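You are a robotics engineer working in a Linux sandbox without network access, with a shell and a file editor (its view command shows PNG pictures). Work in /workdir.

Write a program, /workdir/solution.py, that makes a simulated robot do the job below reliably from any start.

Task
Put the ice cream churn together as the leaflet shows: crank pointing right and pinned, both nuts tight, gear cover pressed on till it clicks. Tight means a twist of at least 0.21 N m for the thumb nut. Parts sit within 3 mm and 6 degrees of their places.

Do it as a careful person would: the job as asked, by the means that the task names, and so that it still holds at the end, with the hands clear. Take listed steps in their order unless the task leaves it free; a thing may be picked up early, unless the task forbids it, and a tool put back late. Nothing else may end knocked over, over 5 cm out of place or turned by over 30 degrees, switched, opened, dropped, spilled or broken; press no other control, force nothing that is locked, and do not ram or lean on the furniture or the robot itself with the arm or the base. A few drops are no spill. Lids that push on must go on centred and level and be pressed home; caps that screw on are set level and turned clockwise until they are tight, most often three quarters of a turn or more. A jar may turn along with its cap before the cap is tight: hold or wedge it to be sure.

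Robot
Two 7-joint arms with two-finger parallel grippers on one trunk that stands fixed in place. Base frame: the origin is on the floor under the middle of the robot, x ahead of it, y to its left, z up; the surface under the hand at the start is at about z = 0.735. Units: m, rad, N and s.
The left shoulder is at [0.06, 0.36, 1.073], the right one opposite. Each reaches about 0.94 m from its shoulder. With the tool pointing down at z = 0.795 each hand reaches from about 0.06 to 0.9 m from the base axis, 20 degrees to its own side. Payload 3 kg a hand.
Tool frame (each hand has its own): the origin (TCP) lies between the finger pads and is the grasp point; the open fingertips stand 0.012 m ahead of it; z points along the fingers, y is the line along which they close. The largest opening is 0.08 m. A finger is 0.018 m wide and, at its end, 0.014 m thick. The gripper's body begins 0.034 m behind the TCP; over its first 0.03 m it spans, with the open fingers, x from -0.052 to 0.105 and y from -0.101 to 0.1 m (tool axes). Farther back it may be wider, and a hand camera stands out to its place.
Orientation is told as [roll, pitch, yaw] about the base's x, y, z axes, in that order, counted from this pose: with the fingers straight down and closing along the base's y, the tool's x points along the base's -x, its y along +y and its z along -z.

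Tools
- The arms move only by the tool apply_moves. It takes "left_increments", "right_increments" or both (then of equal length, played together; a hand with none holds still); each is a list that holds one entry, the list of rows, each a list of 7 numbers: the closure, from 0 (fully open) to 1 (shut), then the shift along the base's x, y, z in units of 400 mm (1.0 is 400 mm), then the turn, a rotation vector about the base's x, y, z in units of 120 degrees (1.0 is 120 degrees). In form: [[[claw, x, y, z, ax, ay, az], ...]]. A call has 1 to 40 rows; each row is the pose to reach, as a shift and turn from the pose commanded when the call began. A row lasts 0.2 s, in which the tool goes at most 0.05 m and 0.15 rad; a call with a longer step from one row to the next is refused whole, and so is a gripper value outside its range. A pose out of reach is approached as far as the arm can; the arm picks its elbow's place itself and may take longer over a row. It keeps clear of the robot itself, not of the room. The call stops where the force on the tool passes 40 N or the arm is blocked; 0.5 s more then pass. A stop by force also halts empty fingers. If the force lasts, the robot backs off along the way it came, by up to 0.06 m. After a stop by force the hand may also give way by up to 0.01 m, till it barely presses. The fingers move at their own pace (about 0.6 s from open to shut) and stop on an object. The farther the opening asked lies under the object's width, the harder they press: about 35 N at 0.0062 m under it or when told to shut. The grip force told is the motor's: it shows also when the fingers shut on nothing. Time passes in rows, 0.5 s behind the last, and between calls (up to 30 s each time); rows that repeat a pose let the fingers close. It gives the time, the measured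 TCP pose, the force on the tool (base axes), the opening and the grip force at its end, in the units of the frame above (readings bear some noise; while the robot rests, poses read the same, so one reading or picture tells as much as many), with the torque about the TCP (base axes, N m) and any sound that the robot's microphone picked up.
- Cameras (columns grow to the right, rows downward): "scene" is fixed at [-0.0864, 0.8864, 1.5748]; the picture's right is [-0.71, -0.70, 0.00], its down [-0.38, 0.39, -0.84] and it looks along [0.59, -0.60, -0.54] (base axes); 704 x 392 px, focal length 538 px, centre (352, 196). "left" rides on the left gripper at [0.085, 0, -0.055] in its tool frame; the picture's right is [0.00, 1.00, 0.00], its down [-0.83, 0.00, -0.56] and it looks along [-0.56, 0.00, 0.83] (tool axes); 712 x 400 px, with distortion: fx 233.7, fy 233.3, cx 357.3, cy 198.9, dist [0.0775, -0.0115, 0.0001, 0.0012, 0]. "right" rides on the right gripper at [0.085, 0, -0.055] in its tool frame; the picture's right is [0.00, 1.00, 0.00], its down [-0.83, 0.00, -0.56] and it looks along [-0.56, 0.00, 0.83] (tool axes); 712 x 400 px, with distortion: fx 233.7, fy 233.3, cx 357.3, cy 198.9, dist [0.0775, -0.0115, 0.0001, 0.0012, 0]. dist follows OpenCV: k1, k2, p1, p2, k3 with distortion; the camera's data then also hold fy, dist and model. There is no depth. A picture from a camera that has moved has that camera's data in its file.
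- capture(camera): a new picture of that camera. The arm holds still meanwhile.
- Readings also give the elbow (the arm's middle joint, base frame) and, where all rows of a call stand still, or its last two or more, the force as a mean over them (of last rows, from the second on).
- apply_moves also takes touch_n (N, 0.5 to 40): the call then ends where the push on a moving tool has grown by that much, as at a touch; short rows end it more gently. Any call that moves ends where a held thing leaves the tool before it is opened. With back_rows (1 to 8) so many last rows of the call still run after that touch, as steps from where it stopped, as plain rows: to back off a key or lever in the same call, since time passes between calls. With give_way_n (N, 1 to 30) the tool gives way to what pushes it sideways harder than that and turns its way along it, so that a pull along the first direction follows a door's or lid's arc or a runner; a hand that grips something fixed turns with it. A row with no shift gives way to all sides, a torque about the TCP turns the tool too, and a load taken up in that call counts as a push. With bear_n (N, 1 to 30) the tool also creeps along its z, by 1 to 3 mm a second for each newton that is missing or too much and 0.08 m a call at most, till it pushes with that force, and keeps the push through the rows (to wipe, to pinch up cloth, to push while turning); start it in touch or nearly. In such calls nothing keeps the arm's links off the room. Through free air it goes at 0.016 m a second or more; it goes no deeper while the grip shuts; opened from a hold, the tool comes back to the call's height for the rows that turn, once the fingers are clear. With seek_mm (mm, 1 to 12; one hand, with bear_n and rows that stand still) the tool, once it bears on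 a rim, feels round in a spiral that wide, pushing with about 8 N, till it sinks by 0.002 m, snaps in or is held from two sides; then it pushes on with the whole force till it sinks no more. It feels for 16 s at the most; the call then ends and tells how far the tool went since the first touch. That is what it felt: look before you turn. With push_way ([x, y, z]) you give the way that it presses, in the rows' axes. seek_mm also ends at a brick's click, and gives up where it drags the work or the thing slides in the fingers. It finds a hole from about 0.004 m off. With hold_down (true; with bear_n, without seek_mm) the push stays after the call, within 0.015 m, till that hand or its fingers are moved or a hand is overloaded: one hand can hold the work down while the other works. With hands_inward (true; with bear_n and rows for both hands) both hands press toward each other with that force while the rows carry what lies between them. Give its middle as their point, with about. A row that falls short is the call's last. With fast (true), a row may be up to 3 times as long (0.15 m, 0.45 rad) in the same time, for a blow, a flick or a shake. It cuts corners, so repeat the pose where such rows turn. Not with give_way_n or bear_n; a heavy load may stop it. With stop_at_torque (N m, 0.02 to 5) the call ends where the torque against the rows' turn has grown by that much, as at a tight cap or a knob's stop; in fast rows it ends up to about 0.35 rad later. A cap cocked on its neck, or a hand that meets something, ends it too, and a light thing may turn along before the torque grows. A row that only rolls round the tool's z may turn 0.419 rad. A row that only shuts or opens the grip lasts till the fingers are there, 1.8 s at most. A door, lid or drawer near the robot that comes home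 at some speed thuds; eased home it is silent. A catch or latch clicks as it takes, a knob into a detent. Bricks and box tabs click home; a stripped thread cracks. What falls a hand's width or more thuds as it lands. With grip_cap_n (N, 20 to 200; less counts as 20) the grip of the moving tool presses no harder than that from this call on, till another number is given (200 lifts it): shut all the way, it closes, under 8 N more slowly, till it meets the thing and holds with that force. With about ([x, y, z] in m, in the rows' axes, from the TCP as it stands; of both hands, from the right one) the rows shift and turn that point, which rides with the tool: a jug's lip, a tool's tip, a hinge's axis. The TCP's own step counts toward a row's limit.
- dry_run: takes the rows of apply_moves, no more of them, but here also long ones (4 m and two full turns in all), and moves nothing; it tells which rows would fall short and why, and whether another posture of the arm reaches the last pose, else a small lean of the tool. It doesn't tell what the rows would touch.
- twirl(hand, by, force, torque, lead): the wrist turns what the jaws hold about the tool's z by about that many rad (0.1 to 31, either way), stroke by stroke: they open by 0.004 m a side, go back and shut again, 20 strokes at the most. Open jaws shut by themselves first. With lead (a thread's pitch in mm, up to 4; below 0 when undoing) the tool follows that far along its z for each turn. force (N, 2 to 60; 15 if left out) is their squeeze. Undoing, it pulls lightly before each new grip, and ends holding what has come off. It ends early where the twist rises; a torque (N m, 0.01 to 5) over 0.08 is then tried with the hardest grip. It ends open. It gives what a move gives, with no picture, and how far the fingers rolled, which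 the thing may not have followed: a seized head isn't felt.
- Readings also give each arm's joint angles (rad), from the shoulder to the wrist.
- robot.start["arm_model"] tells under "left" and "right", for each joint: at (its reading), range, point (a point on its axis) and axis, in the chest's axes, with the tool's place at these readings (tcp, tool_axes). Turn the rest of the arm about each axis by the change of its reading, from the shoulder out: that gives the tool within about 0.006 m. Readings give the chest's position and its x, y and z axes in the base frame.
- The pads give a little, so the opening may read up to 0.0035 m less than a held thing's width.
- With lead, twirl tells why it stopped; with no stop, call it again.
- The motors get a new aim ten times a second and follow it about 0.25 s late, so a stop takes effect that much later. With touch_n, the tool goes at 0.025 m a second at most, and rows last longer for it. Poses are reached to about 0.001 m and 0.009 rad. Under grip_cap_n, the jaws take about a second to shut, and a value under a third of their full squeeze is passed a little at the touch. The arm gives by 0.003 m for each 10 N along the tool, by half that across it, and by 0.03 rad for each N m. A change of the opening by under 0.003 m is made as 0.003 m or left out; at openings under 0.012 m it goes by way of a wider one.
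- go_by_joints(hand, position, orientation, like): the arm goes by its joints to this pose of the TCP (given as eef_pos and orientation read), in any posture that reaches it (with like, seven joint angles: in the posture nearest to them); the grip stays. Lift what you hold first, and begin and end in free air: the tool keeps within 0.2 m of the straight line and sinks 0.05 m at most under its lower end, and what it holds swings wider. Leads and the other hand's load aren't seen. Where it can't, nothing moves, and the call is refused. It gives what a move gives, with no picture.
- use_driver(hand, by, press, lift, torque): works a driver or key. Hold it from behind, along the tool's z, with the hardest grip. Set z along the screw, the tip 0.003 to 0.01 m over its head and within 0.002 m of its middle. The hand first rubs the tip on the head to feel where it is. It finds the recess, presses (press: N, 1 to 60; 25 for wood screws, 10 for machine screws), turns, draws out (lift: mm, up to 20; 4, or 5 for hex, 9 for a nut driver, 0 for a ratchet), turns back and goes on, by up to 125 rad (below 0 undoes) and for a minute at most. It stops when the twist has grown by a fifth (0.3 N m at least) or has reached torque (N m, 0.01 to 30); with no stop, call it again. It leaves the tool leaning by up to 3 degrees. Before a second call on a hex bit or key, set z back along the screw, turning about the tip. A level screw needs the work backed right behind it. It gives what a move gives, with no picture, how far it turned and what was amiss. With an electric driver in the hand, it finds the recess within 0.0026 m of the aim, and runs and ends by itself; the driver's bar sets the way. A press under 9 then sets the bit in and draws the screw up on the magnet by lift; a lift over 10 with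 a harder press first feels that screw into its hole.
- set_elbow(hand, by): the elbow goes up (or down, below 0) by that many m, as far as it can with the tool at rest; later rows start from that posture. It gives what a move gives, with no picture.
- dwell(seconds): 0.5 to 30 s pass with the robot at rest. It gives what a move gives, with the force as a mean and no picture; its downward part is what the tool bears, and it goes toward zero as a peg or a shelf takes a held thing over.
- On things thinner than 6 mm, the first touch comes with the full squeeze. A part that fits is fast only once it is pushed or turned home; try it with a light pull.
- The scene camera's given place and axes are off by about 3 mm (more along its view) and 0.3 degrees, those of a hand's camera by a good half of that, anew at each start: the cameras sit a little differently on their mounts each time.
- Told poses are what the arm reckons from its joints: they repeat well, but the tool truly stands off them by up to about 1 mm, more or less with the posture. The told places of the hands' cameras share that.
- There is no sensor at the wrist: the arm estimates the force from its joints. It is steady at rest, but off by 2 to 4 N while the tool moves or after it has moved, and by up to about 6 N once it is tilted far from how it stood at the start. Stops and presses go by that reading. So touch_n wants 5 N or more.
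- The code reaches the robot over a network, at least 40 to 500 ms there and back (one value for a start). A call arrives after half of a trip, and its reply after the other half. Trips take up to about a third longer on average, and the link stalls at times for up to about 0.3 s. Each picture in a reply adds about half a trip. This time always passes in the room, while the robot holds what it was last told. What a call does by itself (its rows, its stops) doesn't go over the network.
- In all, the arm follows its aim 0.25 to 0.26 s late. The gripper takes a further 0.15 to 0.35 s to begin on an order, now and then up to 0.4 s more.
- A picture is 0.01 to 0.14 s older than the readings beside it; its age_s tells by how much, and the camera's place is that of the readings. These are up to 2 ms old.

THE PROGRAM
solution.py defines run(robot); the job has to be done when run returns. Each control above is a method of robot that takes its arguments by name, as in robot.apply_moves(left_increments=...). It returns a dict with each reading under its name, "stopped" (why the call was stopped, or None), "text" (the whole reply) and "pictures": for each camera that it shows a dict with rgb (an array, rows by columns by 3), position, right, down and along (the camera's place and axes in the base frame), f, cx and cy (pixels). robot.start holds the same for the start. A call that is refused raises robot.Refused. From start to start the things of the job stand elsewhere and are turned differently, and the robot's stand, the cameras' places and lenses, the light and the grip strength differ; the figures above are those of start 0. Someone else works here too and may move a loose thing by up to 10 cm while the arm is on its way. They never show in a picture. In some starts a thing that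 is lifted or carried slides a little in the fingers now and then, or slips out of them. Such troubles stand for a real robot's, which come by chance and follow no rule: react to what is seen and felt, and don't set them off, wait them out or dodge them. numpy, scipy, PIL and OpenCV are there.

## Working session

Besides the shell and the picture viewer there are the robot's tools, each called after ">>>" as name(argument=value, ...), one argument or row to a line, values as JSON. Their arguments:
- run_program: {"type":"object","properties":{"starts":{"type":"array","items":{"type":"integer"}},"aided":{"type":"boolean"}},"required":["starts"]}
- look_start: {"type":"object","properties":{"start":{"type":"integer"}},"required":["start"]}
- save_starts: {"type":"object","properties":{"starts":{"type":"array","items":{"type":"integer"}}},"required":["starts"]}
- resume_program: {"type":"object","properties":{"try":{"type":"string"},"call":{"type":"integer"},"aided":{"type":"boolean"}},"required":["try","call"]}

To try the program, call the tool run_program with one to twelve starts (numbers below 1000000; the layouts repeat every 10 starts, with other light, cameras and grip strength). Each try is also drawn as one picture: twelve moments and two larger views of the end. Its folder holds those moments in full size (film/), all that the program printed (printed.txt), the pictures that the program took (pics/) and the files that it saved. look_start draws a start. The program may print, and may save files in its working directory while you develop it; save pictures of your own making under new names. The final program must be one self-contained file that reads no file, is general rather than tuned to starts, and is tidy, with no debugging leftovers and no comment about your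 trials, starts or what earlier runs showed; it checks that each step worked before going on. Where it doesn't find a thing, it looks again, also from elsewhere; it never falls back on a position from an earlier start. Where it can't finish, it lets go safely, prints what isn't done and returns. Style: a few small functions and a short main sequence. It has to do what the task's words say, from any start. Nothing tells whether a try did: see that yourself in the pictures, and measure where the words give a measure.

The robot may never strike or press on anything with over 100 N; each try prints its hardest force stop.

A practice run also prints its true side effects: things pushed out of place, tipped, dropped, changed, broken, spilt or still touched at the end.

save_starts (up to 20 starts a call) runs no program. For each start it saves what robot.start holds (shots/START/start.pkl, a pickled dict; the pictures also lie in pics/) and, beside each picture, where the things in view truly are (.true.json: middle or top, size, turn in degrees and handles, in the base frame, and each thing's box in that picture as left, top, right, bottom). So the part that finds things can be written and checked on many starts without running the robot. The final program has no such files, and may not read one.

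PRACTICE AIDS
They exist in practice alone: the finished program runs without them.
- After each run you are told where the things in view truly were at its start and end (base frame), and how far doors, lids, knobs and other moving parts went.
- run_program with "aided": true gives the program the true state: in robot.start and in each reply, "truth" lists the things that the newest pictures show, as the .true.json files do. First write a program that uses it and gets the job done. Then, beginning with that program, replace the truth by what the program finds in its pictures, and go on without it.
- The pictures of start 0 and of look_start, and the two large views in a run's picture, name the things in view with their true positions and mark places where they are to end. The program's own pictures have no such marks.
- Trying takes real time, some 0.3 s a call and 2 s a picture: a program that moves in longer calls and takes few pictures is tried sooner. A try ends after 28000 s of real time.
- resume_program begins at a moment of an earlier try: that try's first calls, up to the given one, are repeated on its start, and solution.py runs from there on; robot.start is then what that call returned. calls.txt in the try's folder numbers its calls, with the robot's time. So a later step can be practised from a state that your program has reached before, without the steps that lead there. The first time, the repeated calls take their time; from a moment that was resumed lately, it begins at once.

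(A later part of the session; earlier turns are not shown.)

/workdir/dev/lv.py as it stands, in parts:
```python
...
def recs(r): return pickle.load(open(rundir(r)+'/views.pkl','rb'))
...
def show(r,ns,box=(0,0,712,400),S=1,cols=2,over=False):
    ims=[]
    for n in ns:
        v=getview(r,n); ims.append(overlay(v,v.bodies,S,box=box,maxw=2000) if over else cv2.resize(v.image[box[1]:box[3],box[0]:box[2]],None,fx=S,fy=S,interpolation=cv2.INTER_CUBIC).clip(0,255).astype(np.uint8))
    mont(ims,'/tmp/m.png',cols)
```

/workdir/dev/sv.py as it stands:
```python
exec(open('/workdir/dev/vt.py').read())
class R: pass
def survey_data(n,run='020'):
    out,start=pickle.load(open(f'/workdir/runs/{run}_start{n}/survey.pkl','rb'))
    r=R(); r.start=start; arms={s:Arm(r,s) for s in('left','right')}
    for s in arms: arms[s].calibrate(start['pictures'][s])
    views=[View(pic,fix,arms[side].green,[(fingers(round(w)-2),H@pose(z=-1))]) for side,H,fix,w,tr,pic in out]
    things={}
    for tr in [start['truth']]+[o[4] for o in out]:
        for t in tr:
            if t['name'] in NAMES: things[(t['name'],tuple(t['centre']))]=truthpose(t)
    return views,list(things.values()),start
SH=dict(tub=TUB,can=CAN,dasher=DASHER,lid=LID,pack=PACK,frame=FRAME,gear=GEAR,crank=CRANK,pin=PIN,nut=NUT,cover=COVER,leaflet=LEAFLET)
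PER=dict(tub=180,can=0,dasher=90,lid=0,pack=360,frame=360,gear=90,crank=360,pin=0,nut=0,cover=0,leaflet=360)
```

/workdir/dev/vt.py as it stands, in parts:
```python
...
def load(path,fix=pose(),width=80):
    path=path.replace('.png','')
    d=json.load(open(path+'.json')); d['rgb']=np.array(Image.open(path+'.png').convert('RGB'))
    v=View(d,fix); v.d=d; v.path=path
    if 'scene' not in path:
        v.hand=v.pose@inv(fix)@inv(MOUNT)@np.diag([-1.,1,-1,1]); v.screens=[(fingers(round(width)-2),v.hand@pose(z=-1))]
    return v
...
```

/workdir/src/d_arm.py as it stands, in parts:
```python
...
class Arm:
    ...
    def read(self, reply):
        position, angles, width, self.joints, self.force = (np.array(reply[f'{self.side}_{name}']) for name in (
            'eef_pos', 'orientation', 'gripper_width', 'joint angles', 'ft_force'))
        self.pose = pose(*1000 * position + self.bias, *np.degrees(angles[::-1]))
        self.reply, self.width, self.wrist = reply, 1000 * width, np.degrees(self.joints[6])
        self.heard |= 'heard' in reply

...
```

```bash
cd /workdir; for r in 1 3; do echo "== $r"; sed -n '/===== frame/,/===== gear/p' runs/041_start$r/log.txt | cut -c1-200;  sed -n '/===== gear/,$p' runs/041_start$r/log.txt | head -24 | cut -c1-200; done
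```

```text
== 1
#206 ===== frame t=458 cpu 87
#206 take frame right (866.1 -202.6 753.9 2.6 -12.0 0.0) -> (687.1 82.4 881.8 0.5 -12.0 0.0) cpu 93
#211   meas frame q0.80 d (0.4 -0.4 0.0 -0.1) true-est (-2.4 -1.5 -0.3) yaw 0 tilt 0/0
#214   meas frame q0.67 d (-0.3 -0.6 0.0 0.1) true-est (-2.0 -0.8 -0.3) yaw 0 tilt 0/0
#218   took w21.8
#222   held frame q0.65 d (-0.2 -0.0 -0.8 0.1 -0.0 0.3) true-est (-2.3 0.2 0.6) yaw 0 tilt 0/0
#222   churn d (-0.5 1.2 0.1) true-est (-1.3 -1.0 -0.2) yaw 0
#224     r (686.8 83.9 883.7 0.3 -12.4 -0.1) F (-2.5 -2.0 -1.6) w21.8 TOUCH 
#225   in frame (0.4 0.1 1.4 -0.2 -1.8 -0.2)
#229   meas frame q0.41 d (-0.3 0.3 0.0 0.2) true-est (-3.3 0.2 -0.3) yaw 0 tilt 4/0
#229 ===== nut t=511 cpu 94
#229 take nut left (620.1 324.6 750.0 -2.2 0.0 0.0) -> (723.8 181.2 893.5 -14.3 0.0 0.0) cpu 96
#233   meas nut q0.76 d (0.4 0.5 0.0 -0.0) true-est (-0.5 -0.0 -0.0) yaw 0 tilt 0/0
#236   meas nut q0.68 d (-0.2 0.1 0.0 -0.0) true-est (-0.6 -0.2 -0.0) yaw 0 tilt 0/0
#240   took w27.1
#244   held nut q0.65 d (0.0 0.0 -0.0 0.0 0.1 0.0) true-est (-0.5 0.9 -0.1) yaw 0 tilt 0/0
#244   churn d (-0.4 -0.7 -0.2) true-est (-0.9 -0.3 -0.2) yaw 1
#246     l (723.8 180.1 894.0 -14.7 0.1 -0.1) F (0.5 -3.1 -0.1) w26.9 TOUCH 
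#247   in nut (0.3 0.7 0.7 -0.1 -0.1 0.2)
#251   meas nut q0.61 d (-0.3 0.6 0.0 -0.0) true-est (-1.0 0.6 -0.5) yaw 0 tilt 0/0
#254   churn d (0.5 0.1 0.2) true-est (-1.4 0.7 -0.2) yaw 0
#254   meas nut q0.65 d (-0.0 0.0 -0.1 0.0) true-est (-1.1 0.5 -0.4) yaw 0 tilt 0/0
#256     l (723.3 180.3 891.0 134.0 -0.5 -0.7) F (1.3 -1.1 0.9) w41.9  {'fingers rolled': 19.373, 'strokes': 7}
#260   churn d (-0.2 0.0 -0.1) true-est (-1.2 0.6 -0.2) yaw 0
#260   meas nut q0.65 d (0.0 0.0 0.0 -0.0) true-est (-0.9 0.4 0.4) yaw 0 tilt 0/0
#262     l (723.4 180.3 888.1 134.3 0.6 -0.3) F (-0.7 -0.8 2.5) w41.6  {'fingers rolled': 19.373, 'strokes': 7}
#266   churn d (0.3 0.1 -0.1) true-est (-1.5 0.5 -0.2) yaw 1
#266   meas nut q0.65 d (-0.0 -0.0 0.2 0.0) true-est (-1.3 0.3 -0.2) yaw 0 tilt 0/0
#268     l (723.2 183.6 889.8 135.2 0.9 0.1) F (1.4 0.3 1.8) w42.5  {'fingers rolled': 16.232, 'strokes': 6}
#272   churn d (-0.3 2.2 0.3) true-est (-1.2 0.4 -0.2) yaw 0
#272   meas nut q0.60 d (-0.0 -0.1 0.2 -0.0) true-est (-0.5 0.2 -0.2) yaw 0 tilt 0/0
#274     l (722.8 183.2 888.7 169.2 0.3 0.2) F (0.1 -1.2 -0.5) w42.8 the twist at the wrist rose to the torque ask {'fingers rolled': 6.126, 'strokes': 4}
#278   churn d (0.1 1.0 -0.1) true-est (-1.2 0.4 -0.2) yaw 0
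#278   meas nut q0.63 d (-0.0 -0.1 0.1 0.0) true-est (-0.7 0.2 -0.1) yaw 0 tilt 0/0
#278 ===== nut t=830 cpu 99
#278 take nut left (587.4 142.4 750.0 -24.3 -6.0 0.0) -> (726.0 -10.0 893.5 -29.2 -6.0 0.0) cpu 100
#280   meas nut q0.74 d (-0.5 1.0 0.0 -0.0) true-est (-0.5 -0.5 -0.0) yaw 0 tilt 0/0
#283   meas nut q0.65 d (0.4 0.3 0.0 -0.0) true-est (-0.1 -0.1 -0.0) yaw 0 tilt 0/0
#287   took w27.0
#291   held nut q0.69 d (0.0 0.0 0.1 0.0 0.1 0.0) true-est (-1.1 1.1 0.3) yaw 0 tilt 1/0
#291   churn d (0.8 -1.0 -0.2) true-est (-2.1 1.4 -0.2) yaw 1
#293     l (724.8 -10.2 893.9 -30.2 -6.3 0.0) F (-0.6 -1.0 0.9) w26.8 TOUCH 
#294   in nut (0.7 -0.5 0.2 -0.4 0.2 -0.1)
#298   meas nut q0.65 d (-0.3 -0.1 0.0 0.0) true-est (0.2 0.9 -0.5) yaw 0 tilt 0/0
#302   churn d (-0.0 0.5 -0.0) true-est (-2.1 0.9 -0.2) yaw 1
#302   meas nut q0.56 d (0.0 -0.0 0.0 0.0) true-est (0.2 0.5 -0.6) yaw 0 tilt 0/0
#304     r (726.2 -10.9 892.8 -80.6 -0.5 0.1) F (-2.2 -3.2 -0.4) w41.9  {'fingers rolled': 17.628, 'strokes': 7}
#307   churn d (0.3 0.0 -0.6) true-est (-2.4 -0.1 -0.2) yaw 1
#307   meas nut q0.58 d (-0.0 0.0 -0.9 0.0) true-est (-1.0 -0.4 0.8) yaw 0 tilt 0/0
#309     r (725.7 -10.7 890.2 65.8 -0.2 -0.1) F (-1.4 -1.0 0.6) w42.8 the twist at the wrist rose to the torque ask {'fingers rolled': 5.585, 'strokes': 5}
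#312   churn d (-0.8 -0.6 0.2) true-est (-1.6 0.4 -0.2) yaw -0
#312   meas nut q0.60 d (-0.0 0.1 0.2 -0.0) true-est (-0.6 0.1 0.7) yaw 0 tilt 0/0
#314     r (725.2 -11.4 890.3 58.9 0.1 -0.1) F (-3.0 -0.9 -0.4) w42.8 the twist at the wrist rose to the torque ask {'fingers rolled': 2.566, 'strokes': 4}
#317   churn d (-0.4 -0.5 -0.2) true-est (-1.2 -0.0 -0.2) yaw 0
#317   meas nut q0.64 d (-0.0 0.1 0.4 0.0) true-est (-1.0 -0.3 0.8) yaw 0 tilt 0/0
#319     r (723.0 -15.0 890.2 -79.8 0.3 -0.0) F (-1.2 -2.3 0.2) w42.0  {'fingers rolled': 17.628, 'strokes': 7}
#322   churn d (-2.2 -1.3 0.6) true-est (1.0 -0.8 -0.2) yaw -2
#322   meas nut q0.55 d (0.0 -0.1 0.4 -0.0) true-est (-1.8 -0.9 2.6) yaw 0 tilt 0/0
#324     r (722.6 -14.6 889.1 59.4 -0.3 0.0) F (-3.4 -1.2 0.3) w43.2 the twist at the wrist rose to the torque ask {'fingers rolled': 5.672, 'strokes': 5}
#327   churn d (0.1 -0.5 0.0) true-est (0.9 -0.3 -0.2) yaw -2
#327   meas nut q0.56 d (-0.0 -0.0 0.5 -0.0) true-est (-2.0 -0.5 2.5) yaw 0 tilt 0/0
#327 ===== gear t=1154 cpu 104
#327 ===== gear t=1154 cpu 104
#327 take gear right (719.3 -258.8 761.5 -13.3 -6.0 0.0) -> (722.3 82.9 897.5 45.6 -6.0 0.0) cpu 108
#329   meas gear q0.59 d (0.3 -0.3 0.0 0.1) true-est (-1.0 -0.5 -0.0) yaw -23 tilt 0/0
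#332   meas gear q0.57 d (-0.1 -0.5 0.0 0.1) true-est (-0.5 -0.4 -0.0) yaw -23 tilt 0/0
#332 RECOVER the gear is not where it was
#332 take gear right (718.8 -260.2 761.5 39.3 -6.0 0.0) -> (722.2 83.1 897.5 30.6 -6.0 -0.0) cpu 109
#335   meas gear q0.61 d (-0.1 -0.4 0.0 -0.0) true-est (-0.1 -0.4 -0.0) yaw -0 tilt 0/0
#338   meas gear q0.58 d (0.7 0.0 0.0 0.0) true-est (-0.2 0.3 -0.0) yaw -0 tilt 0/0
#342   took w17.2
#346   held gear q0.65 d (0.0 0.1 -4.8 -0.4 0.1 0.0) true-est (-0.4 0.4 0.4) yaw -1 tilt 0/0
#346   churn d (1.5 0.6 -1.5) true-est (-0.6 -0.9 -0.2) yaw -0
#348     r (724.0 82.6 909.9 29.2 -6.0 0.2) F (-1.1 -1.4 0.4) w17.2 TOUCH 
#349   BEAR 8 moved (0.7 -1.0 -1.9)
#353   held gear q0.60 d (0.1 -0.1 0.0 -0.1 0.1 -0.0) true-est (-1.0 -0.2 0.2) yaw -1 tilt 1/0
#353   churn d (0.0 -0.1 -0.1) true-est (-0.7 -0.8 -0.2) yaw 0
#355     r (723.6 82.5 909.6 29.2 -6.1 0.0) F (-2.0 -0.8 -0.1) w17.2 TOUCH 
#356   BEAR 8 moved (0.4 -1.1 -1.0)
#359   held gear q0.59 d (-0.0 -0.1 0.0 -0.1 0.1 -0.0) true-est (-0.8 -0.2 1.3) yaw -1 tilt 2/1
#359   churn d (0.1 -0.0 0.0) true-est (-0.7 -0.7 -0.2) yaw 0
#361     r (724.8 82.8 909.1 32.6 -6.0 -0.0) F (-1.7 -2.3 -0.5) w17.2 TOUCH 
#365   held gear q0.54 d (-0.1 -0.1 0.0 -0.1 0.1 -0.0) true-est (-1.6 -0.5 1.2) yaw -1 tilt 3/1
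#365   churn d (0.0 0.1 0.0) true-est (-0.7 -0.9 -0.2) yaw 0
#367     r (722.9 83.0 910.3 25.8 -6.7 -0.2) F (0.3 -3.0 2.0) w17.2 TOUCH 
#371   held gear q0.60 d (0.2 0.0 0.1 -0.1 0.0 -0.0) true-est (-1.1 -0.3 0.7) yaw -1 tilt 1/1
== 3
#170 ===== frame t=351 cpu 77
#170 take frame right (884.6 -142.4 753.0 -175.4 30.0 -0.0) -> (686.8 82.1 880.9 177.7 30.0 0.0) cpu 82
#176   meas frame q0.67 d (1.0 1.5 0.0 0.2) true-est (-2.6 -2.0 -0.3) yaw 0 tilt 0/0
#179   meas frame q0.65 d (-0.2 -0.2 0.0 0.1) true-est (-2.5 -1.8 -0.3) yaw 0 tilt 0/0
#183   took w22.0
#187   held frame q0.55 d (0.1 -0.2 -0.3 -0.1 -0.1 0.0) true-est (-2.3 -1.2 1.1) yaw 0 tilt 0/0
#187   churn d (0.1 1.5 -0.1) true-est (-0.9 -1.0 -0.2) yaw 0
#189     r (686.0 83.9 882.5 177.7 30.5 0.2) F (0.1 1.6 -1.6) w22.0 TOUCH 
#190   in frame (-0.0 0.5 1.5 0.3 -2.0 -0.5)
#194   meas frame q0.52 d (0.0 -0.1 0.0 -0.1) true-est (-2.8 -1.1 -0.3) yaw 0 tilt 5/0
#194 ===== nut t=401 cpu 83
#194 take nut left (573.7 191.2 750.0 -17.2 0.0 0.0) -> (731.0 179.0 893.5 -17.0 0.0 0.0) cpu 85
#199   meas nut q0.71 d (0.4 0.1 0.0 -0.0) true-est (0.7 -0.1 -0.0) yaw 0 tilt 0/0
#202   meas nut q0.62 d (0.3 0.1 0.0 -0.0) true-est (1.0 -0.0 -0.0) yaw 0 tilt 0/0
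#206   took w26.7
#210   held nut q0.62 d (0.2 -0.0 0.1 -0.0 0.1 -0.0) true-est (0.6 0.5 0.3) yaw 0 tilt 0/0
#210   churn d (-0.4 -1.6 0.1) true-est (-0.4 0.6 -0.2) yaw 0
#212     l (730.2 177.4 894.3 -16.8 -0.5 0.0) F (-1.3 -1.3 3.0) w26.7 TOUCH 
#213   in nut (-0.0 0.0 0.4 0.0 0.3 -0.1)
#217   meas nut q0.57 d (-0.3 0.4 0.0 0.0) true-est (0.7 0.3 -0.5) yaw 0 tilt 0/0
#220   churn d (0.2 0.0 0.3) true-est (-0.6 0.6 -0.2) yaw -0
#220   meas nut q0.61 d (-0.0 -0.1 0.3 -0.0) true-est (1.1 0.3 -0.8) yaw 0 tilt 0/0
#222     l (730.2 178.1 893.4 124.2 -0.4 -0.4) F (0.9 -1.6 3.1) w42.8  {'fingers rolled': 19.548, 'strokes': 7}
#226   churn d (-0.1 0.5 -0.0) true-est (-0.5 0.1 -0.2) yaw -0
#226   meas nut q0.59 d (0.0 -0.0 -0.0 -0.0) true-est (1.0 0.1 0.1) yaw 0 tilt 0/0
#228     l (729.3 178.8 890.4 134.4 0.1 -0.3) F (-0.2 -0.9 1.1) w43.4  {'fingers rolled': 19.373, 'strokes': 7}
#232   churn d (-0.1 -0.1 -0.2) true-est (-0.3 0.3 -0.2) yaw 0
#232   meas nut q0.65 d (0.0 -0.0 0.2 -0.0) true-est (0.9 0.2 -0.2) yaw 0 tilt 0/0
#234     l (728.2 182.2 890.0 135.6 0.6 0.2) F (-0.4 -1.9 1.4) w43.1  {'fingers rolled': 16.232, 'strokes': 6}
#238   churn d (0.5 1.9 -0.2) true-est (0.1 0.4 -0.2) yaw 0
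#238   meas nut q0.59 d (0.0 -0.1 0.3 -0.0) true-est (1.0 0.5 -0.3) yaw 0 tilt 0/0
#240     l (731.1 179.2 889.8 -51.2 0.0 -0.2) F (-0.6 -0.3 3.1) w42.2 the twist at the wrist rose to the torque ask {'fingers rolled': 3.735, 'strokes': 4}
#243   churn d (-0.5 1.4 0.0) true-est (-0.5 0.1 -0.2) yaw 0
#243   meas nut q0.58 d (0.0 -0.0 0.3 -0.0) true-est (0.4 0.0 -0.3) yaw 0 tilt 0/0
#243 ===== nut t=708 cpu 88
#243 take nut left (675.9 550.4 750.0 17.3 0.0 0.0) -> (723.9 -12.9 893.5 -32.0 0.0 0.0) cpu 89
#245   meas nut q0.74 d (-0.0 0.1 0.0 -0.0) true-est (0.1 0.5 -0.0) yaw 0 tilt 0/0
#248   meas nut q0.63 d (-0.1 -0.3 0.0 -0.0) true-est (0.3 0.5 -0.0) yaw 0 tilt 0/0
#252   took w26.7
#254     l (707.3 183.0 916.4 -14.8 0.6 0.5) F (-1.6 -1.0 2.1) w0.0 the held thing left the tool {'heard': 'thud'}
#254 RECOVER stopped in row 12 (left hand): the held thing left the tool; the commanded pose is now the measured one
#265 find nut wide (689.9 244.6 748.0) yaw 138 tilt 90 
#277 find nut near (689.5 244.1 748.0) yaw 135 tilt 90 true-est (0.5 0.9 1.0) yaw 0 tilt 90/90
#277 take nut left (686.5 247.1 750.7 -44.1 -24.0 0.0) -> (700.7 400.0 751.9 -0.0 21.0 -0.0) cpu 105
#280   meas nut q0.68 d (0.0 -0.2 -0.2 0.0) true-est (0.3 0.9 1.0) yaw 0 tilt 90/90
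#283   meas nut q0.57 d (0.0 0.3 -0.0 -0.0) true-est (0.5 1.0 1.0) yaw 0 tilt 90/90
#287   took w26.7
#287 PUT DOWN nut (700.7 400.0 751.9) tilt 21
#291     l (700.7 399.7 751.9 0.2 20.9 -0.1) F (0.3 -0.4 3.0) w26.7 TOUCH 
#306 find nut near (709.3 399.5 744.0) yaw -155 tilt 0 true-est (0.7 0.5 -0.0) yaw 0 tilt 0/0
#306 take nut left (709.3 399.6 750.0 10.4 0.0 0.0) -> (723.9 -12.9 893.5 -32.0 0.0 0.0) cpu 111
#309   meas nut q0.69 d (-0.2 0.0 0.0 -0.0) true-est (0.5 0.4 -0.0) yaw 0 tilt 0/0
#312   meas nut q0.62 d (0.2 0.1 0.0 -0.0) true-est (0.6 0.5 -0.0) yaw 0 tilt 0/0
#316   took w27.3
#320   held nut q0.59 d (0.1 0.0 -0.1 0.0 0.1 0.0) true-est (0.4 -0.2 0.4) yaw 0 tilt 1/0
#320   churn d (0.0 -0.7 -0.1) true-est (-0.5 0.7 -0.2) yaw 0
#322     l (723.1 -13.2 892.1 -32.0 0.0 -0.3) F (-3.7 1.0 4.1) w27.3 TOUCH 
#323   in nut (0.6 -0.1 -0.4 0.0 0.2 0.1)
#327   OFFSET (-0.3 -0.1 3.2)
#327   meas nut q0.58 d (-0.3 0.3 0.0 -0.0) true-est (0.7 -0.0 -0.5) yaw 0 tilt 0/0
#331   churn d (1.0 0.3 -0.2) true-est (-1.5 0.4 -0.2) yaw 1
#331   meas nut q0.46 d (0.1 -0.1 -0.0 0.0) true-est (-0.0 -0.3 -0.5) yaw 0 tilt 0/0
#333     r (723.8 -13.0 891.3 -80.9 0.0 0.7) F (0.0 1.2 0.0) w42.5  {'fingers rolled': 17.628, 'strokes': 7}
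#336   churn d (-0.1 0.1 -0.5) true-est (-1.5 0.3 -0.2) yaw 1
#336   meas nut q0.49 d (-0.0 0.0 -0.3 0.0) true-est (-0.4 0.0 0.3) yaw 0 tilt 0/0
#338     r (723.6 -12.4 891.4 59.6 0.5 0.0) F (0.2 0.8 -0.2) w41.8 the twist at the wrist rose to the torque ask {'fingers rolled': 5.131, 'strokes': 5}
#341   churn d (-0.2 -0.1 0.1) true-est (-1.3 0.4 -0.2) yaw 1
#341   meas nut q0.49 d (-0.0 0.0 -0.0 -0.0) true-est (-0.4 0.1 0.3) yaw 0 tilt 0/0
#343     r (722.0 -14.2 890.2 40.6 0.1 -0.1) F (0.0 1.4 -0.5) w42.2 the twist at the wrist rose to the torque ask {'fingers rolled': 9.215, 'strokes': 7}
#346   churn d (-1.2 -1.0 0.3) true-est (-0.0 -0.7 -0.2) yaw -0
#346   meas nut q0.47 d (-0.0 0.1 1.3 -0.0) true-est (-0.7 -0.9 0.9) yaw 0 tilt 0/0
#348     r (721.7 -14.5 889.6 95.2 0.4 0.0) F (-1.3 1.9 1.2) w43.1 the twist at the wrist rose to the torque ask {'fingers rolled': 1.99, 'strokes': 4}
#351   churn d (0.1 -0.8 -0.6) true-est (-0.1 0.2 -0.2) yaw 0
#351   meas nut q0.50 d (-0.0 0.1 0.6 0.0) true-est (0.2 -0.2 0.6) yaw 0 tilt 0/0
#353     r (721.0 -15.5 890.7 90.0 0.4 0.0) F (0.5 1.6 1.5) w42.8 the twist at the wrist rose to the torque ask {'fingers rolled': 6.283, 'strokes': 6}
#356   churn d (0.1 -0.8 -0.3) true-est (-0.2 -0.0 -0.2) yaw 1
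#356   meas nut q0.43 d (-0.0 0.1 1.3 0.0) true-est (-0.4 -0.4 0.6) yaw 0 tilt 0/0
#358     r (718.9 -16.4 890.9 162.1 -0.1 0.1) F (-0.4 2.4 -0.1) w42.2 the twist at the wrist rose to the torque ask {'fingers rolled': 11.31, 'strokes': 9}
#361   churn d (-0.8 -1.4 -0.0) true-est (0.6 -0.7 -0.2) yaw -0
#361   meas nut q0.48 d (-0.0 0.0 1.3 0.0) true-est (-1.5 -1.0 1.5) yaw 0 tilt 0/0
#361 ===== gear t=1226 cpu 115
#361 ===== gear t=1226 cpu 115
#361 take gear right (705.7 -263.3 761.5 21.3 -6.0 -0.0) -> (725.3 79.5 897.5 26.7 -6.0 0.0) cpu 119
#363   meas gear q0.47 d (-0.1 0.3 0.0 -0.3) true-est (0.2 -1.0 -0.0) yaw 22 tilt 0/0
#366   meas gear q0.48 d (0.0 -0.5 0.0 -0.1) true-est (0.7 -1.1 -0.0) yaw 22 tilt 0/0
#366 RECOVER the gear is not where it was
#366 take gear right (705.7 -263.5 761.5 43.4 -6.0 0.0) -> (725.3 79.5 897.5 26.7 -6.0 0.0) cpu 120
#369   meas gear q0.52 d (0.6 0.6 0.0 0.1) true-est (0.0 -0.7 -0.0) yaw -1 tilt 0/0
#372   meas gear q0.50 d (-0.2 -0.4 0.0 -0.1) true-est (0.5 -0.8 -0.0) yaw -0 tilt 0/0
#376   took w17.0
#380   held gear q0.57 d (0.0 0.1 -0.3 -0.0 0.0 -0.0) true-est (0.5 -0.1 -0.3) yaw -0 tilt 0/0
#380   churn d (0.8 1.4 -0.9) true-est (-0.2 -2.0 -0.2) yaw 0
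#382     r (726.9 80.3 908.4 26.2 -6.1 -0.1) F (0.3 1.0 1.1) w17.0 TOUCH 
#386   held gear q0.57 d (0.1 0.0 -0.1 0.0 0.0 0.0) true-est (-0.0 -0.2 -0.2) yaw -0 tilt 0/0
#386   churn d (-0.4 -0.3 -0.1) true-est (0.2 -1.7 -0.2) yaw 1
#388     r (725.2 79.8 907.3 26.2 -6.2 -0.4) F (0.9 0.6 1.3) w17.0 TOUCH 
#389   BEAR 8 moved (0.3 -1.3 -1.7)
#393   held gear q0.55 d (0.1 0.0 -0.1 -0.0 0.0 0.0) true-est (0.1 -1.0 0.1) yaw -0 tilt 0/0
#393   churn d (0.1 0.3 0.0) true-est (0.1 -2.1 -0.2) yaw 1
#395     r (726.9 80.4 912.0 29.5 -5.6 -0.4) F (1.3 1.5 1.7) w17.0 TOUCH 
#396   BEAR 8 moved (-1.2 -1.8 -5.6)
#400   held gear q0.55 d (0.1 -0.0 -0.1 -0.0 0.0 -0.0) true-est (-0.1 -0.6 0.5) yaw 0 tilt 0/0
#400   churn d (-0.1 -0.1 0.0) true-est (0.2 -2.0 -0.2) yaw 1
#402     r (724.4 79.8 907.3 23.4 -6.1 -0.4) F (1.8 0.7 -1.2) w17.0 TOUCH 
#403   BEAR 8 moved (0.8 -0.7 -1.3)
```

View /workdir/runs/041_start3/film.png

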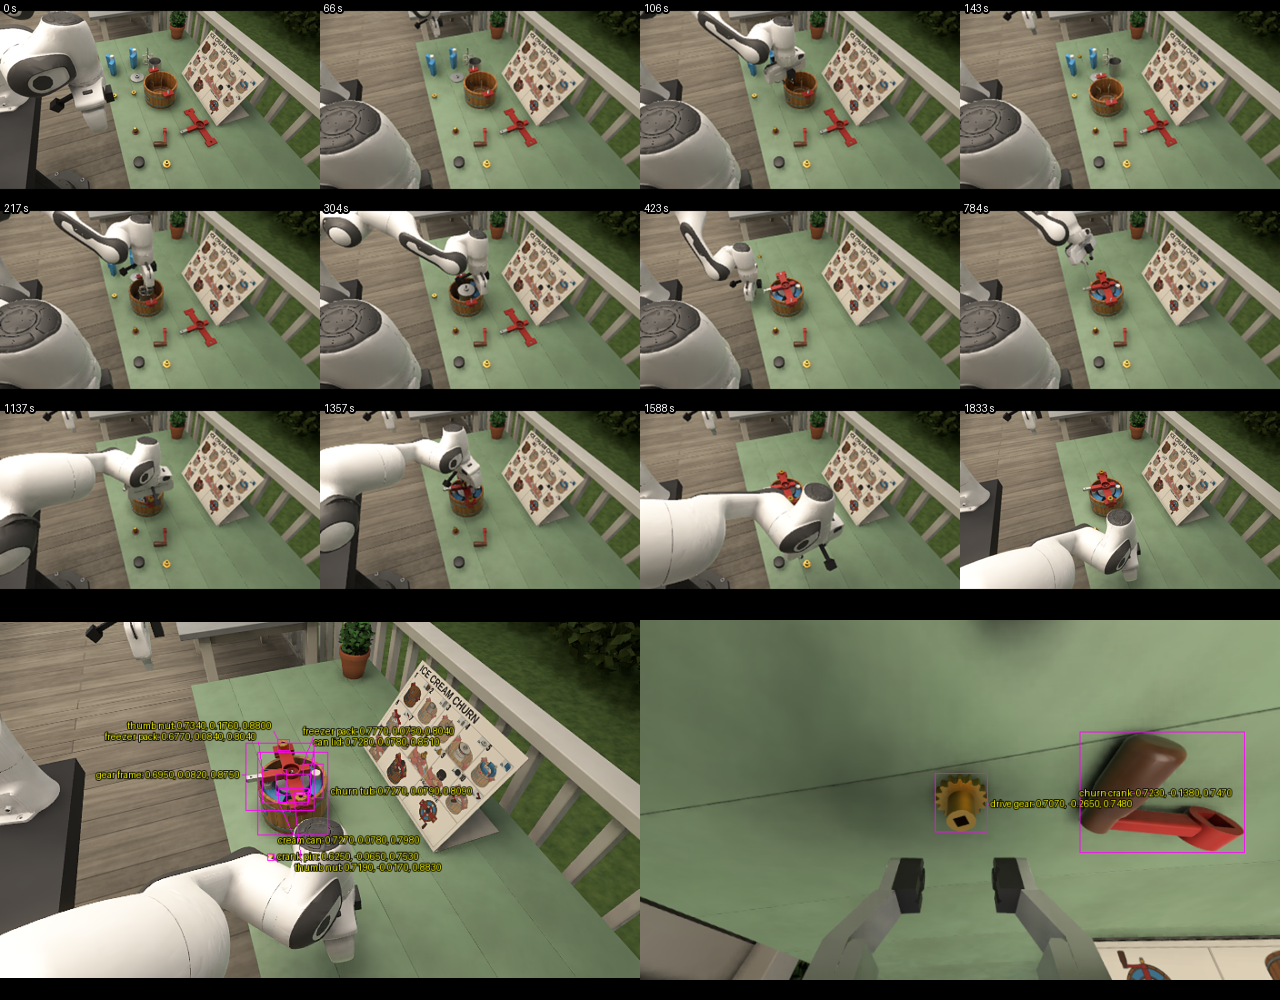

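```bash
cd /workdir; for r in runs/0{25,33,38,41}*; do [ -f $r/log.txt ] && { echo $r; grep -B5 -A2 "in frame" $r/log.txt | grep -E "held frame|in frame|meas frame|TOUCH|BEAR|churn d" | cut -c1-150; }; done; cat dev/lv.py; ls runs/041_start3/pics | head -5
```

```text
runs/025_start0
#249   meas frame q0.69 d (-0.5 0.1 0.0 -0.1) true-est (-0.6 0.2 -0.3) yaw 0 tilt 0/0
#257   held frame q0.67 d (-0.4 0.0 -0.9 -0.1 -0.2 0.0) true-est (-1.4 -0.4 1.4) yaw -0 tilt 0/0
#259     r (685.9 86.9 882.4 4.9 -24.3 0.0) F (0.2 0.0 -3.7) w22.0 TOUCH 
#259   in frame (0.7 0.2 1.3 -0.1 -0.6 0.0)
#262   meas frame q0.47 d (0.0 -0.6 0.0 0.2) true-est (-1.7 0.2 -0.3) yaw 0 tilt 4/0
runs/025_start1
runs/025_start2
#175   meas frame q0.63 d (0.0 0.5 0.0 -0.1) true-est (-0.4 0.2 -0.3) yaw 0 tilt 0/0
#183   held frame q0.54 d (0.1 0.1 0.1 0.1 -0.1 -0.0) true-est (-1.4 0.4 0.8) yaw 0 tilt 0/0
#185     r (688.2 81.8 879.2 0.2 -16.2 -0.1) F (1.3 -1.1 -2.5) w22.1 TOUCH 
#185   in frame (0.2 0.5 0.3 0.0 -0.2 -0.0)
#188   meas frame q0.62 d (-0.0 0.0 0.0 0.0) true-est (-0.6 0.0 -0.3) yaw -0 tilt 0/0
runs/025_start3
#450     r (689.6 83.6 901.0 175.9 32.9 -0.2) F (-0.6 2.4 -1.9) w22.0 TOUCH 
#452   BEAR 8 moved (0.0 -0.5 0.1)
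#455   held frame q0.49 d (-0.3 -0.1 0.7 -0.1 0.2 -0.0) true-est (-1.5 -0.8 0.6) yaw -0 tilt 0/0
#457     r (689.3 79.4 881.6 176.9 32.1 -0.3) F (1.0 1.8 -1.4) w22.0 TOUCH 
#457   in frame (-0.3 -1.1 -0.7 0.6 -0.1 0.0)
#460   meas frame q0.63 d (0.0 1.0 0.0 -0.1) true-est (-1.9 -2.1 -0.3) yaw 0 tilt 0/0
runs/025_start5
#180   meas frame q0.76 d (-0.4 0.0 0.0 0.0) true-est (-2.4 -1.0 -0.3) yaw -0 tilt 0/0
#188   held frame q0.66 d (-0.6 0.1 0.1 -0.0 -0.2 0.0) true-est (-2.2 -0.6 0.1) yaw 0 tilt 0/0
#190     r (688.6 81.2 880.1 4.9 -8.0 0.1) F (0.5 2.4 -2.1) w21.8 TOUCH 
#190   in frame (0.1 0.0 1.4 -0.0 -0.2 -0.1)
#193   meas frame q0.71 d (0.2 0.1 0.0 0.0) true-est (-2.0 -1.0 -0.3) yaw 0 tilt 0/0
runs/033_start1
#149   meas frame q0.65 d (-0.5 -0.5 0.0 0.1) true-est (-1.5 -0.7 -0.3) yaw 0 tilt 0/0
#157   held frame q0.65 d (-0.1 -0.0 -1.1 -0.0 2.0 0.1) true-est (-2.6 0.3 0.9) yaw 0 tilt 2/2
#157   churn d (-0.5 1.2 0.0) true-est (-0.7 -0.8 -0.2) yaw -0
#159     r (686.6 83.7 882.4 0.2 -14.0 0.0) F (-1.4 -2.1 -0.5) w21.8 TOUCH 
#160   in frame (-0.3 0.1 -0.4 0.2 -0.0 0.3)
#164   meas frame q0.63 d (-0.2 -0.3 0.0 0.0) true-est (-1.2 -0.3 -0.3) yaw -0 tilt 0/0
runs/033_start3
#181   meas frame q0.60 d (0.1 -0.6 0.0 0.0) true-est (-2.7 -1.6 -0.3) yaw 0 tilt 0/0
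#189   held frame q0.58 d (0.2 -0.1 -0.4 -0.1 -0.1 0.0) true-est (-2.5 -0.7 0.9) yaw 0 tilt 0/0
#189   churn d (0.2 1.3 -0.1) true-est (-0.7 -1.4 -0.2) yaw 0
#191     r (686.4 83.2 880.9 177.9 30.1 0.2) F (0.6 1.1 -2.3) w22.0 TOUCH 
#192   in frame (0.6 0.6 -0.0 0.1 -0.2 0.2)
#196   meas frame q0.63 d (-0.4 -0.2 0.0 -0.1) true-est (-2.9 -1.5 -0.3) yaw 0 tilt 0/0
runs/033_start5
#180   meas frame q0.74 d (-0.4 -0.2 0.0 0.1) true-est (-0.7 -0.7 -0.3) yaw -0 tilt 0/0
#188   held frame q0.67 d (-0.3 -0.0 -0.2 -0.1 -0.1 -0.0) true-est (-0.9 -0.4 0.9) yaw -1 tilt 0/0
#188   churn d (-0.9 0.0 0.0) true-est (0.9 -0.6 -0.2) yaw 0
#190     r (686.5 84.6 882.2 4.8 -12.1 -0.1) F (1.6 2.1 -1.0) w21.8 TOUCH 
#191   in frame (0.5 0.3 -0.2 0.0 -0.3 0.0)
#195   meas frame q0.67 d (-0.7 0.1 0.0 0.1) true-est (0.7 -0.2 -0.3) yaw 0 tilt 0/0
runs/038_start18
runs/038_start6
#159   held frame q0.65 d (-0.2 0.1 -0.0 0.1 -0.2 -0.0) true-est (-2.0 0.6 0.1) yaw -0 tilt 0/0
#159   churn d (0.6 -0.7 -0.1) true-est (-0.5 0.8 -0.2) yaw 0
#161     r (687.1 82.5 883.7 -0.4 -18.0 -0.4) F (0.8 0.5 -0.6) w21.9 TOUCH 
#162   BEAR 8 moved (-0.1 -0.1 -2.1)
#163   in frame (0.2 0.2 0.0 0.0 -0.3 -0.2)
#167   meas frame q0.68 d (-0.6 -0.1 0.0 -0.1) true-est (-1.5 0.8 -0.3) yaw 0 tilt 0/0
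runs/038_start7
#247   meas frame q0.67 d (-0.2 0.2 0.0 -0.1) true-est (-2.1 -0.4 -0.3) yaw -0 tilt 0/0
#255   held frame q0.56 d (-0.3 0.0 -0.3 0.1 -0.1 -0.0) true-est (-1.3 -0.7 0.3) yaw -0 tilt 0/0
#255   churn d (-0.2 1.2 0.2) true-est (-0.2 -1.1 -0.2) yaw -0
#257     r (685.7 83.8 881.6 0.1 -11.6 0.2) F (0.4 1.2 -2.0) w21.9 TOUCH 
#258   in frame (0.2 0.1 -0.3 0.3 -0.2 0.1)
#262   meas frame q0.59 d (-0.9 0.1 0.0 0.1) true-est (-0.5 -0.8 -0.3) yaw 0 tilt 0/0
runs/038_start9
#180   meas frame q0.69 d (-0.3 -0.2 0.0 0.0) true-est (-0.4 0.2 -0.3) yaw -0 tilt 0/0
#188   held frame q0.64 d (-0.3 -0.0 -0.6 0.1 -0.0 -0.0) true-est (-0.7 0.7 0.1) yaw 0 tilt 0/0
#188   churn d (-0.9 -1.1 -0.2) true-est (1.2 0.7 -0.2) yaw 0
#190     r (684.6 83.5 883.8 -0.1 -18.6 0.0) F (0.1 0.3 -2.5) w21.8 TOUCH 
#191   in frame (0.1 0.0 1.9 -0.1 -2.0 -0.1)
#195   meas frame q0.36 d (0.8 0.2 0.0 -0.0) true-est (-1.9 0.6 -0.3) yaw 0 tilt 5/0
runs/041_start1
#214   meas frame q0.67 d (-0.3 -0.6 0.0 0.1) true-est (-2.0 -0.8 -0.3) yaw 0 tilt 0/0
#222   held frame q0.65 d (-0.2 -0.0 -0.8 0.1 -0.0 0.3) true-est (-2.3 0.2 0.6) yaw 0 tilt 0/0
#222   churn d (-0.5 1.2 0.1) true-est (-1.3 -1.0 -0.2) yaw 0
#224     r (686.8 83.9 883.7 0.3 -12.4 -0.1) F (-2.5 -2.0 -1.6) w21.8 TOUCH 
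#225   in frame (0.4 0.1 1.4 -0.2 -1.8 -0.2)
#229   meas frame q0.41 d (-0.3 0.3 0.0 0.2) true-est (-3.3 0.2 -0.3) yaw 0 tilt 4/0
runs/041_start12
#216   held frame q0.70 d (-0.6 0.0 -0.8 0.0 -0.1 -0.0) true-est (-0.1 0.2 1.1) yaw -0 tilt 0/0
#216   churn d (-1.2 0.9 0.3) true-est (0.9 0.8 -0.2) yaw -0
#218     r (684.5 82.3 883.5 -0.3 -18.1 0.3) F (0.6 0.3 -1.1) w21.8 TOUCH 
#219   BEAR 8 moved (-0.5 0.3 -1.4)
#219   in frame (0.4 0.3 1.9 -0.5 -2.4 0.1)
#223   meas frame q0.64 d (-0.9 0.1 0.0 0.2) true-est (0.5 0.7 -0.3) yaw 0 tilt 0/0
runs/041_start3
#179   meas frame q0.65 d (-0.2 -0.2 0.0 0.1) true-est (-2.5 -1.8 -0.3) yaw 0 tilt 0/0
#187   held frame q0.55 d (0.1 -0.2 -0.3 -0.1 -0.1 0.0) true-est (-2.3 -1.2 1.1) yaw 0 tilt 0/0
#187   churn d (0.1 1.5 -0.1) true-est (-0.9 -1.0 -0.2) yaw 0
#189     r (686.0 83.9 882.5 177.7 30.5 0.2) F (0.1 1.6 -1.6) w22.0 TOUCH 
#190   in frame (-0.0 0.5 1.5 0.3 -2.0 -0.5)
#194   meas frame q0.52 d (0.0 -0.1 0.0 -0.1) true-est (-2.8 -1.1 -0.3) yaw 0 tilt 5/0
runs/041_start5
#185   held frame q0.68 d (-0.1 -0.0 -0.5 -0.0 0.1 -0.0) true-est (-1.1 -0.3 0.4) yaw 0 tilt 0/0
#185   churn d (-0.6 0.1 0.0) true-est (0.2 -0.5 -0.2) yaw 0
#187     r (687.5 86.5 883.6 3.9 -11.5 -0.2) F (1.4 2.9 -2.6) w21.8 TOUCH 
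#188   BEAR 8 moved (0.0 0.0 -1.7)
#189   in frame (0.3 0.1 -0.2 -0.5 -0.5 -0.2)
#193   meas frame q0.69 d (-0.7 0.1 0.0 0.2) true-est (-0.0 -0.3 -0.3) yaw -0 tilt 0/0
exec(open('/workdir/dev/sv.py').read())
def rundir(r): return glob.glob(f'/workdir/runs/{r}*')[0]
def recs(r): return pickle.load(open(rundir(r)+'/views.pkl','rb'))
def pics(r): return sorted([f for f in glob.glob(rundir(r)+'/pics/*.png') if not os.path.basename(f).startswith('000')],key=lambda f:int(os.path.basename(f).split('_')[0]))
def getview(r,n):
    R_=recs(r); i=[x[0] for x in R_].index(n); _,side,H,fix,green,w,tr,parts=R_[i]
    path=pics(r)[i-len(R_)][:-4]; d=json.load(open(path+'.json')); d['rgb']=np.array(Image.open(path+'.png').convert('RGB'))
    v=View(d,fix,green,[(fingers(round(w)-2),H@pose(z=-1))]); v.hand=H; v.parts=parts; v.truth=tr
    v.bodies=[(SH[a],T) for a,T,lost,b in parts if not lost]
    return v
def show(r,ns,box=(0,0,712,400),S=1,cols=2,over=False):
    ims=[]
    for n in ns:
        v=getview(r,n); ims.append(overlay(v,v.bodies,S,box=box,maxw=2000) if over else cv2.resize(v.image[box[1]:box[3],box[0]:box[2]],None,fx=S,fy=S,interpolation=cv2.INTER_CUBIC).clip(0,255).astype(np.uint8))
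    mont(ims,'/tmp/m.png',cols)
000_left.json
000_left.png
000_right.json
000_right.png
000_scene.json
```

```bash
cd /workdir; export OMP_NUM_THREADS=1; cat > /tmp/t.py <<'EOF'
import pickle,glob,numpy as np
np.set_printoptions(precision=1,suppress=True)
for d in sorted(glob.glob('/workdir/runs/0*')):
    if d[-12:].split('/')[-1][:3] not in ('025','033','038','041') and not any(k in d for k in ('025_','033_','038_','041_')): continue
    try: V=pickle.load(open(d+'/views.pkl','rb'))
    except Exception as e: continue
    print(d[14:]); last=None
    for v in V:
        tr={t['name']:t for t in v[6] or []}; m=sum(b=='Part' for *_,b in v[7])
        if 'churn tub' in tr and m!=last and 1<=m<=7 and m not in(4,):
            c=np.array(tr['churn tub']['centre'])*1000; last=m
            print('  #%d m%d'%(v[0],m),*['%s %s t%s'%(k.split()[-1],np.array(tr[k]['centre'])*1000-c,tr[k]['tilt']) for k in ('cream can','churn dasher','can lid','gear frame') if k in tr and np.linalg.norm(np.array(tr[k]['centre'])[:2]*1000-c[:2])<40])
EOF
python3 /tmp/t.py; cat > /tmp/t2.py <<'EOF'
exec(open('/workdir/dev/lv.py').read())
print([x[0] for x in recs('041_start3')][20:70])
show('041_start3',[187,194,380,386],box=(206,40,506,300),S=2.3)
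EOF
python3 /tmp/t2.py
```

```text
025_start0
  #51 m1 can [  1.   1. -11.] t0
  #71 m2 can [  1.   1. -11.] t0 dasher [0. 0. 8.] t0
  #90 m3 can [  1.   1. -11.] t0 dasher [2. 0. 8.] t0 lid [ 1.  1. 42.] t0
  #241 m5 can [  1.   1. -11.] t0 dasher [2. 0. 8.] t0 lid [ 1.  1. 42.] t0
  #262 m6 can [  1.   1. -11.] t0 dasher [2. 0. 8.] t0 lid [ 1.  1. 42.] t0 frame [-31.  -2.  64.] t4
  #304 m7 can [  1.   0. -11.] t0 dasher [2. 0. 8.] t0 lid [ 1.  0. 42.] t0 frame [-32.  -3.  64.] t4
025_start1
  #51 m1 can [  1.   0. -11.] t0
025_start2
  #69 m1 can [  1.   1. -11.] t0
  #89 m2 can [  1.   1. -11.] t0 dasher [0. 1. 8.] t0
  #126 m3 can [  1.   1. -11.] t0 dasher [1. 1. 8.] t0 lid [ 1.  0. 42.] t0
  #167 m5 can [  1.   1. -11.] t0 dasher [1. 1. 8.] t0 lid [ 1.  0. 42.] t0
  #188 m6 can [  1.   1. -11.] t0 dasher [1. 1. 8.] t0 lid [ 1.  0. 42.] t0 frame [-30.   0.  64.] t0
  #210 m7 can [  0.   1. -11.] t0 dasher [1. 1. 8.] t0 lid [ 1.  0. 42.] t0 frame [-30.   0.  64.] t0
025_start3
  #74 m1 can [  1.   1. -11.] t0
  #94 m2 can [  1.   1. -11.] t0 dasher [2. 0. 8.] t0
  #113 m3 can [  1.   1. -11.] t0 dasher [2. 0. 8.] t0 lid [ 1.  1. 42.] t0
  #175 m5 can [  1.   1. -11.] t0 dasher [2. 0. 8.] t0 lid [ 1.  1. 42.] t0
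  #460 m6 can [  1.   0. -11.] t0 dasher [0. 0. 8.] t0 lid [ 1.  0. 42.] t0 frame [-31.   1.  64.] t0
  #483 m7 can [  1.   0. -11.] t0 dasher [0. 0. 8.] t0 lid [ 0.  0. 42.] t0 frame [-31.   1.  64.] t0
025_start5
  #71 m1 can [  0.  -1. -11.] t0
  #91 m2 can [  0.  -1. -11.] t0 dasher [0. 0. 8.] t0
  #131 m3 can [  0.  -1. -11.] t0 dasher [-1.  0.  8.] t0 lid [-1.  0. 42.] t0
  #172 m5 can [  0.  -1. -11.] t0 dasher [-1.  0.  8.] t0 lid [-1.  0. 42.] t0
  #193 m6 can [  0.  -1. -11.] t0 dasher [0. 0. 8.] t0 lid [ 0.  0. 42.] t0 frame [-31.  -3.  64.] t0
  #217 m7 can [  0.   0. -11.] t0 dasher [0. 0. 8.] t0 lid [-1.  0. 42.] t0 frame [-31.  -3.  64.] t0
033_start1
  #53 m1 can [ -1.   1. -11.] t0
  #75 m2 can [ -1.   1. -11.] t0 dasher [-1.  1.  8.] t0
  #96 m3 can [ -1.   1. -11.] t0 dasher [0. 2. 8.] t0 lid [-1.  2. 42.] t0
  #141 m5 can [ -1.   1. -11.] t0 dasher [0. 2. 8.] t0 lid [-1.  2. 42.] t0
  #164 m6 can [ -1.   1. -11.] t0 dasher [0. 2. 8.] t0 lid [-1.  2. 42.] t0 frame [-31.   0.  64.] t0
  #186 m7 can [ -1.   1. -11.] t0 dasher [0. 2. 8.] t0 lid [-1.  2. 42.] t0 frame [-31.   1.  64.] t0
033_start3
  #84 m1 can [  1.   0. -11.] t0
  #106 m2 can [  1.   0. -11.] t0 dasher [1. 1. 8.] t0
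  #127 m3 can [  1.   0. -11.] t0 dasher [1. 1. 8.] t0 lid [ 1.  0. 42.] t0
  #172 m5 can [  1.   0. -11.] t0 dasher [1. 1. 8.] t0 lid [ 1.  0. 42.] t0
  #196 m6 can [  1.   0. -11.] t0 dasher [1. 1. 8.] t0 lid [ 1.  0. 42.] t0 frame [-32.   1.  64.] t0
  #219 m7 can [  1.   0. -11.] t0 dasher [1. 1. 8.] t0 lid [ 1.  0. 42.] t0 frame [-31.   2.  64.] t0
033_start5
  #84 m1 can [  0.   0. -11.] t0
  #106 m2 can [  0.   0. -11.] t0 dasher [0. 0. 8.] t0
  #127 m3 can [  0.   0. -11.] t0 dasher [0. 0. 8.] t0 lid [ 0.  0. 42.] t0
  #172 m5 can [  0.   0. -11.] t0 dasher [0. 0. 8.] t0 lid [ 0.  0. 42.] t0
  #195 m6 can [  0.   0. -11.] t0 dasher [0. 0. 8.] t0 lid [ 0.  0. 42.] t0 frame [-31.  -2.  64.] t0
  #251 m7 can [  0.   0. -11.] t0 dasher [0. 0. 8.] t0 lid [ 0.  0. 42.] t0 frame [-32.  -2.  64.] t0
038_start18
  #169 m1 can [  1.   0. -11.] t0
  #191 m2 can [  1.   0. -11.] t0 dasher [0. 0. 8.] t0
  #213 m3 can [  1.   0. -11.] t0 dasher [1. 0. 8.] t0 lid [ 1.  1. 42.] t0
038_start6
  #55 m1 can [  0.   0. -11.] t0
  #77 m2 can [  0.   0. -11.] t0 dasher [-1.  1.  8.] t0
  #98 m3 can [  0.   0. -11.] t0 dasher [0. 0. 8.] t0 lid [ 0.  0. 42.] t0
  #143 m5 can [  0.   0. -11.] t0 dasher [0. 0. 8.] t0 lid [ 0.  0. 42.] t0
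  #167 m6 can [  0.   0. -11.] t0 dasher [0. 0. 8.] t0 lid [ 0.  0. 42.] t0 frame [-32.   0.  64.] t0
  #189 m7 can [  0.   0. -11.] t0 dasher [0. 0. 8.] t0 lid [ 0.  0. 42.] t0 frame [-32.   0.  64.] t0
038_start7
  #117 m1 can [  0.   0. -11.] t0
  #139 m2 can [  0.   0. -11.] t0 dasher [-1.  0.  8.] t0
  #160 m3 can [  0.   0. -11.] t0 dasher [0. 0. 8.] t0 lid [ 1.  0. 42.] t0
  #205 m5 can [  0.   0. -11.] t0 dasher [0. 0. 8.] t0 lid [ 1.  0. 42.] t0
  #262 m6 can [  0.   0. -11.] t0 dasher [0. 0. 8.] t0 lid [ 1.  0. 42.] t0 frame [-31.   0.  64.] t0
  #284 m7 can [  0.   0. -11.] t0 dasher [0. 0. 8.] t0 lid [ 0.  0. 42.] t0 frame [-31.   0.  64.] t0
038_start9
  #84 m1 can [ -1.   0. -11.] t0
  #106 m2 can [ -1.   0. -11.] t0 dasher [-2.  0.  8.] t0
  #127 m3 can [ -1.   0. -11.] t0 dasher [-1.  0.  8.] t0 lid [-1. -1. 42.] t0
  #172 m5 can [ -1.   0. -11.] t0 dasher [-1.  0.  8.] t0 lid [-1. -1. 42.] t0
  #195 m6 can [ -1.   0. -11.] t0 dasher [-1.  0.  8.] t0 lid [-1.  0. 42.] t0 frame [-32.   0.  64.] t5
  #218 m7 can [ -1.   0. -11.] t0 dasher [-1.  0.  8.] t0 lid [-1.  0. 42.] t0 frame [-32.   0.  64.] t5
041_start1
  #53 m1 can [  1.   1. -11.] t0
  #106 m2 can [  1.   0. -11.] t0 dasher [1. 0. 8.] t0
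  #127 m3 can [  1.   0. -11.] t0 dasher [2. 0. 8.] t0 lid [ 2.  1. 42.] t0
  #206 m5 can [  1.   0. -11.] t0 dasher [2. 0. 8.] t0 lid [ 2.  1. 42.] t0
  #229 m6 can [  1.   0. -11.] t0 dasher [2. 0. 8.] t0 lid [ 2.  0. 42.] t0 frame [-32.   1.  64.] t4
  #251 m7 can [  1.  -1. -11.] t0 dasher [ 2. -1.  8.] t0 lid [ 2.  0. 42.] t0 frame [-32.   0.  64.] t4
041_start12
  #82 m1 can [  0.   0. -11.] t0
  #104 m2 can [  0.   0. -11.] t0 dasher [-1.  0.  8.] t0
  #155 m3 can [  1.   0. -11.] t0 dasher [-1.  0.  8.] t0 lid [ 0.  0. 42.] t0
  #200 m5 can [  1.   0. -11.] t0 dasher [-1.  0.  8.] t0 lid [ 0.  0. 42.] t0
  #223 m6 can [  1.   0. -11.] t0 dasher [0. 0. 8.] t0 lid [ 0.  0. 42.] t0 frame [-31.   0.  64.] t0
  #246 m7 can [  1.   0. -11.] t0 dasher [0. 0. 8.] t0 lid [ 0.  0. 42.] t0 frame [-31.   0.  64.] t0
041_start3
  #82 m1 can [  1.  -1. -11.] t0
  #104 m2 can [  1.  -1. -11.] t0 dasher [ 0. -2.  8.] t0
  #125 m3 can [  1.  -1. -11.] t0 dasher [ 2. -2.  8.] t0 lid [ 1. -1. 42.] t0
  #170 m5 can [  1.  -1. -11.] t0 dasher [ 2. -2.  8.] t0 lid [ 1. -1. 42.] t0
  #194 m6 can [  1.  -1. -11.] t0 dasher [ 2. -2.  8.] t0 lid [ 1. -1. 42.] t0 frame [-32.   1.  64.] t5
  #217 m7 can [  1.  -1. -11.] t0 dasher [ 2. -2.  8.] t0 lid [ 1. -1. 42.] t0 frame [-32.   2.  64.] t5
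041_start5
  #81 m1 can [  1.   0. -11.] t0
  #103 m2 can [  1.   0. -11.] t0 dasher [ 0. -1.  8.] t0
  #124 m3 can [  1.   0. -11.] t0 dasher [ 0. -1.  8.] t0 lid [ 1.  0. 42.] t0
  #169 m5 can [  1.   0. -11.] t0 dasher [ 0. -1.  8.] t0 lid [ 1.  0. 42.] t0
  #193 m6 can [  1.   0. -11.] t0 dasher [0. 0. 8.] t0 lid [ 1.  0. 42.] t0 frame [-31.  -2.  64.] t0
  #215 m7 can [  1.   0. -11.] t0 dasher [0. 0. 8.] t0 lid [ 1.  0. 42.] t0 frame [-31.  -2.  64.] t0
[88, 96, 104, 107, 110, 118, 125, 128, 131, 139, 147, 150, 153, 162, 170, 176, 179, 187, 194, 199, 202, 210, 217, 220, 226, 232, 238, 243, 245, 248, 258, 260, 263, 265, 269, 273, 277, 280, 283, 298, 302, 306, 309, 312, 320, 327, 331, 336, 341, 346]
```

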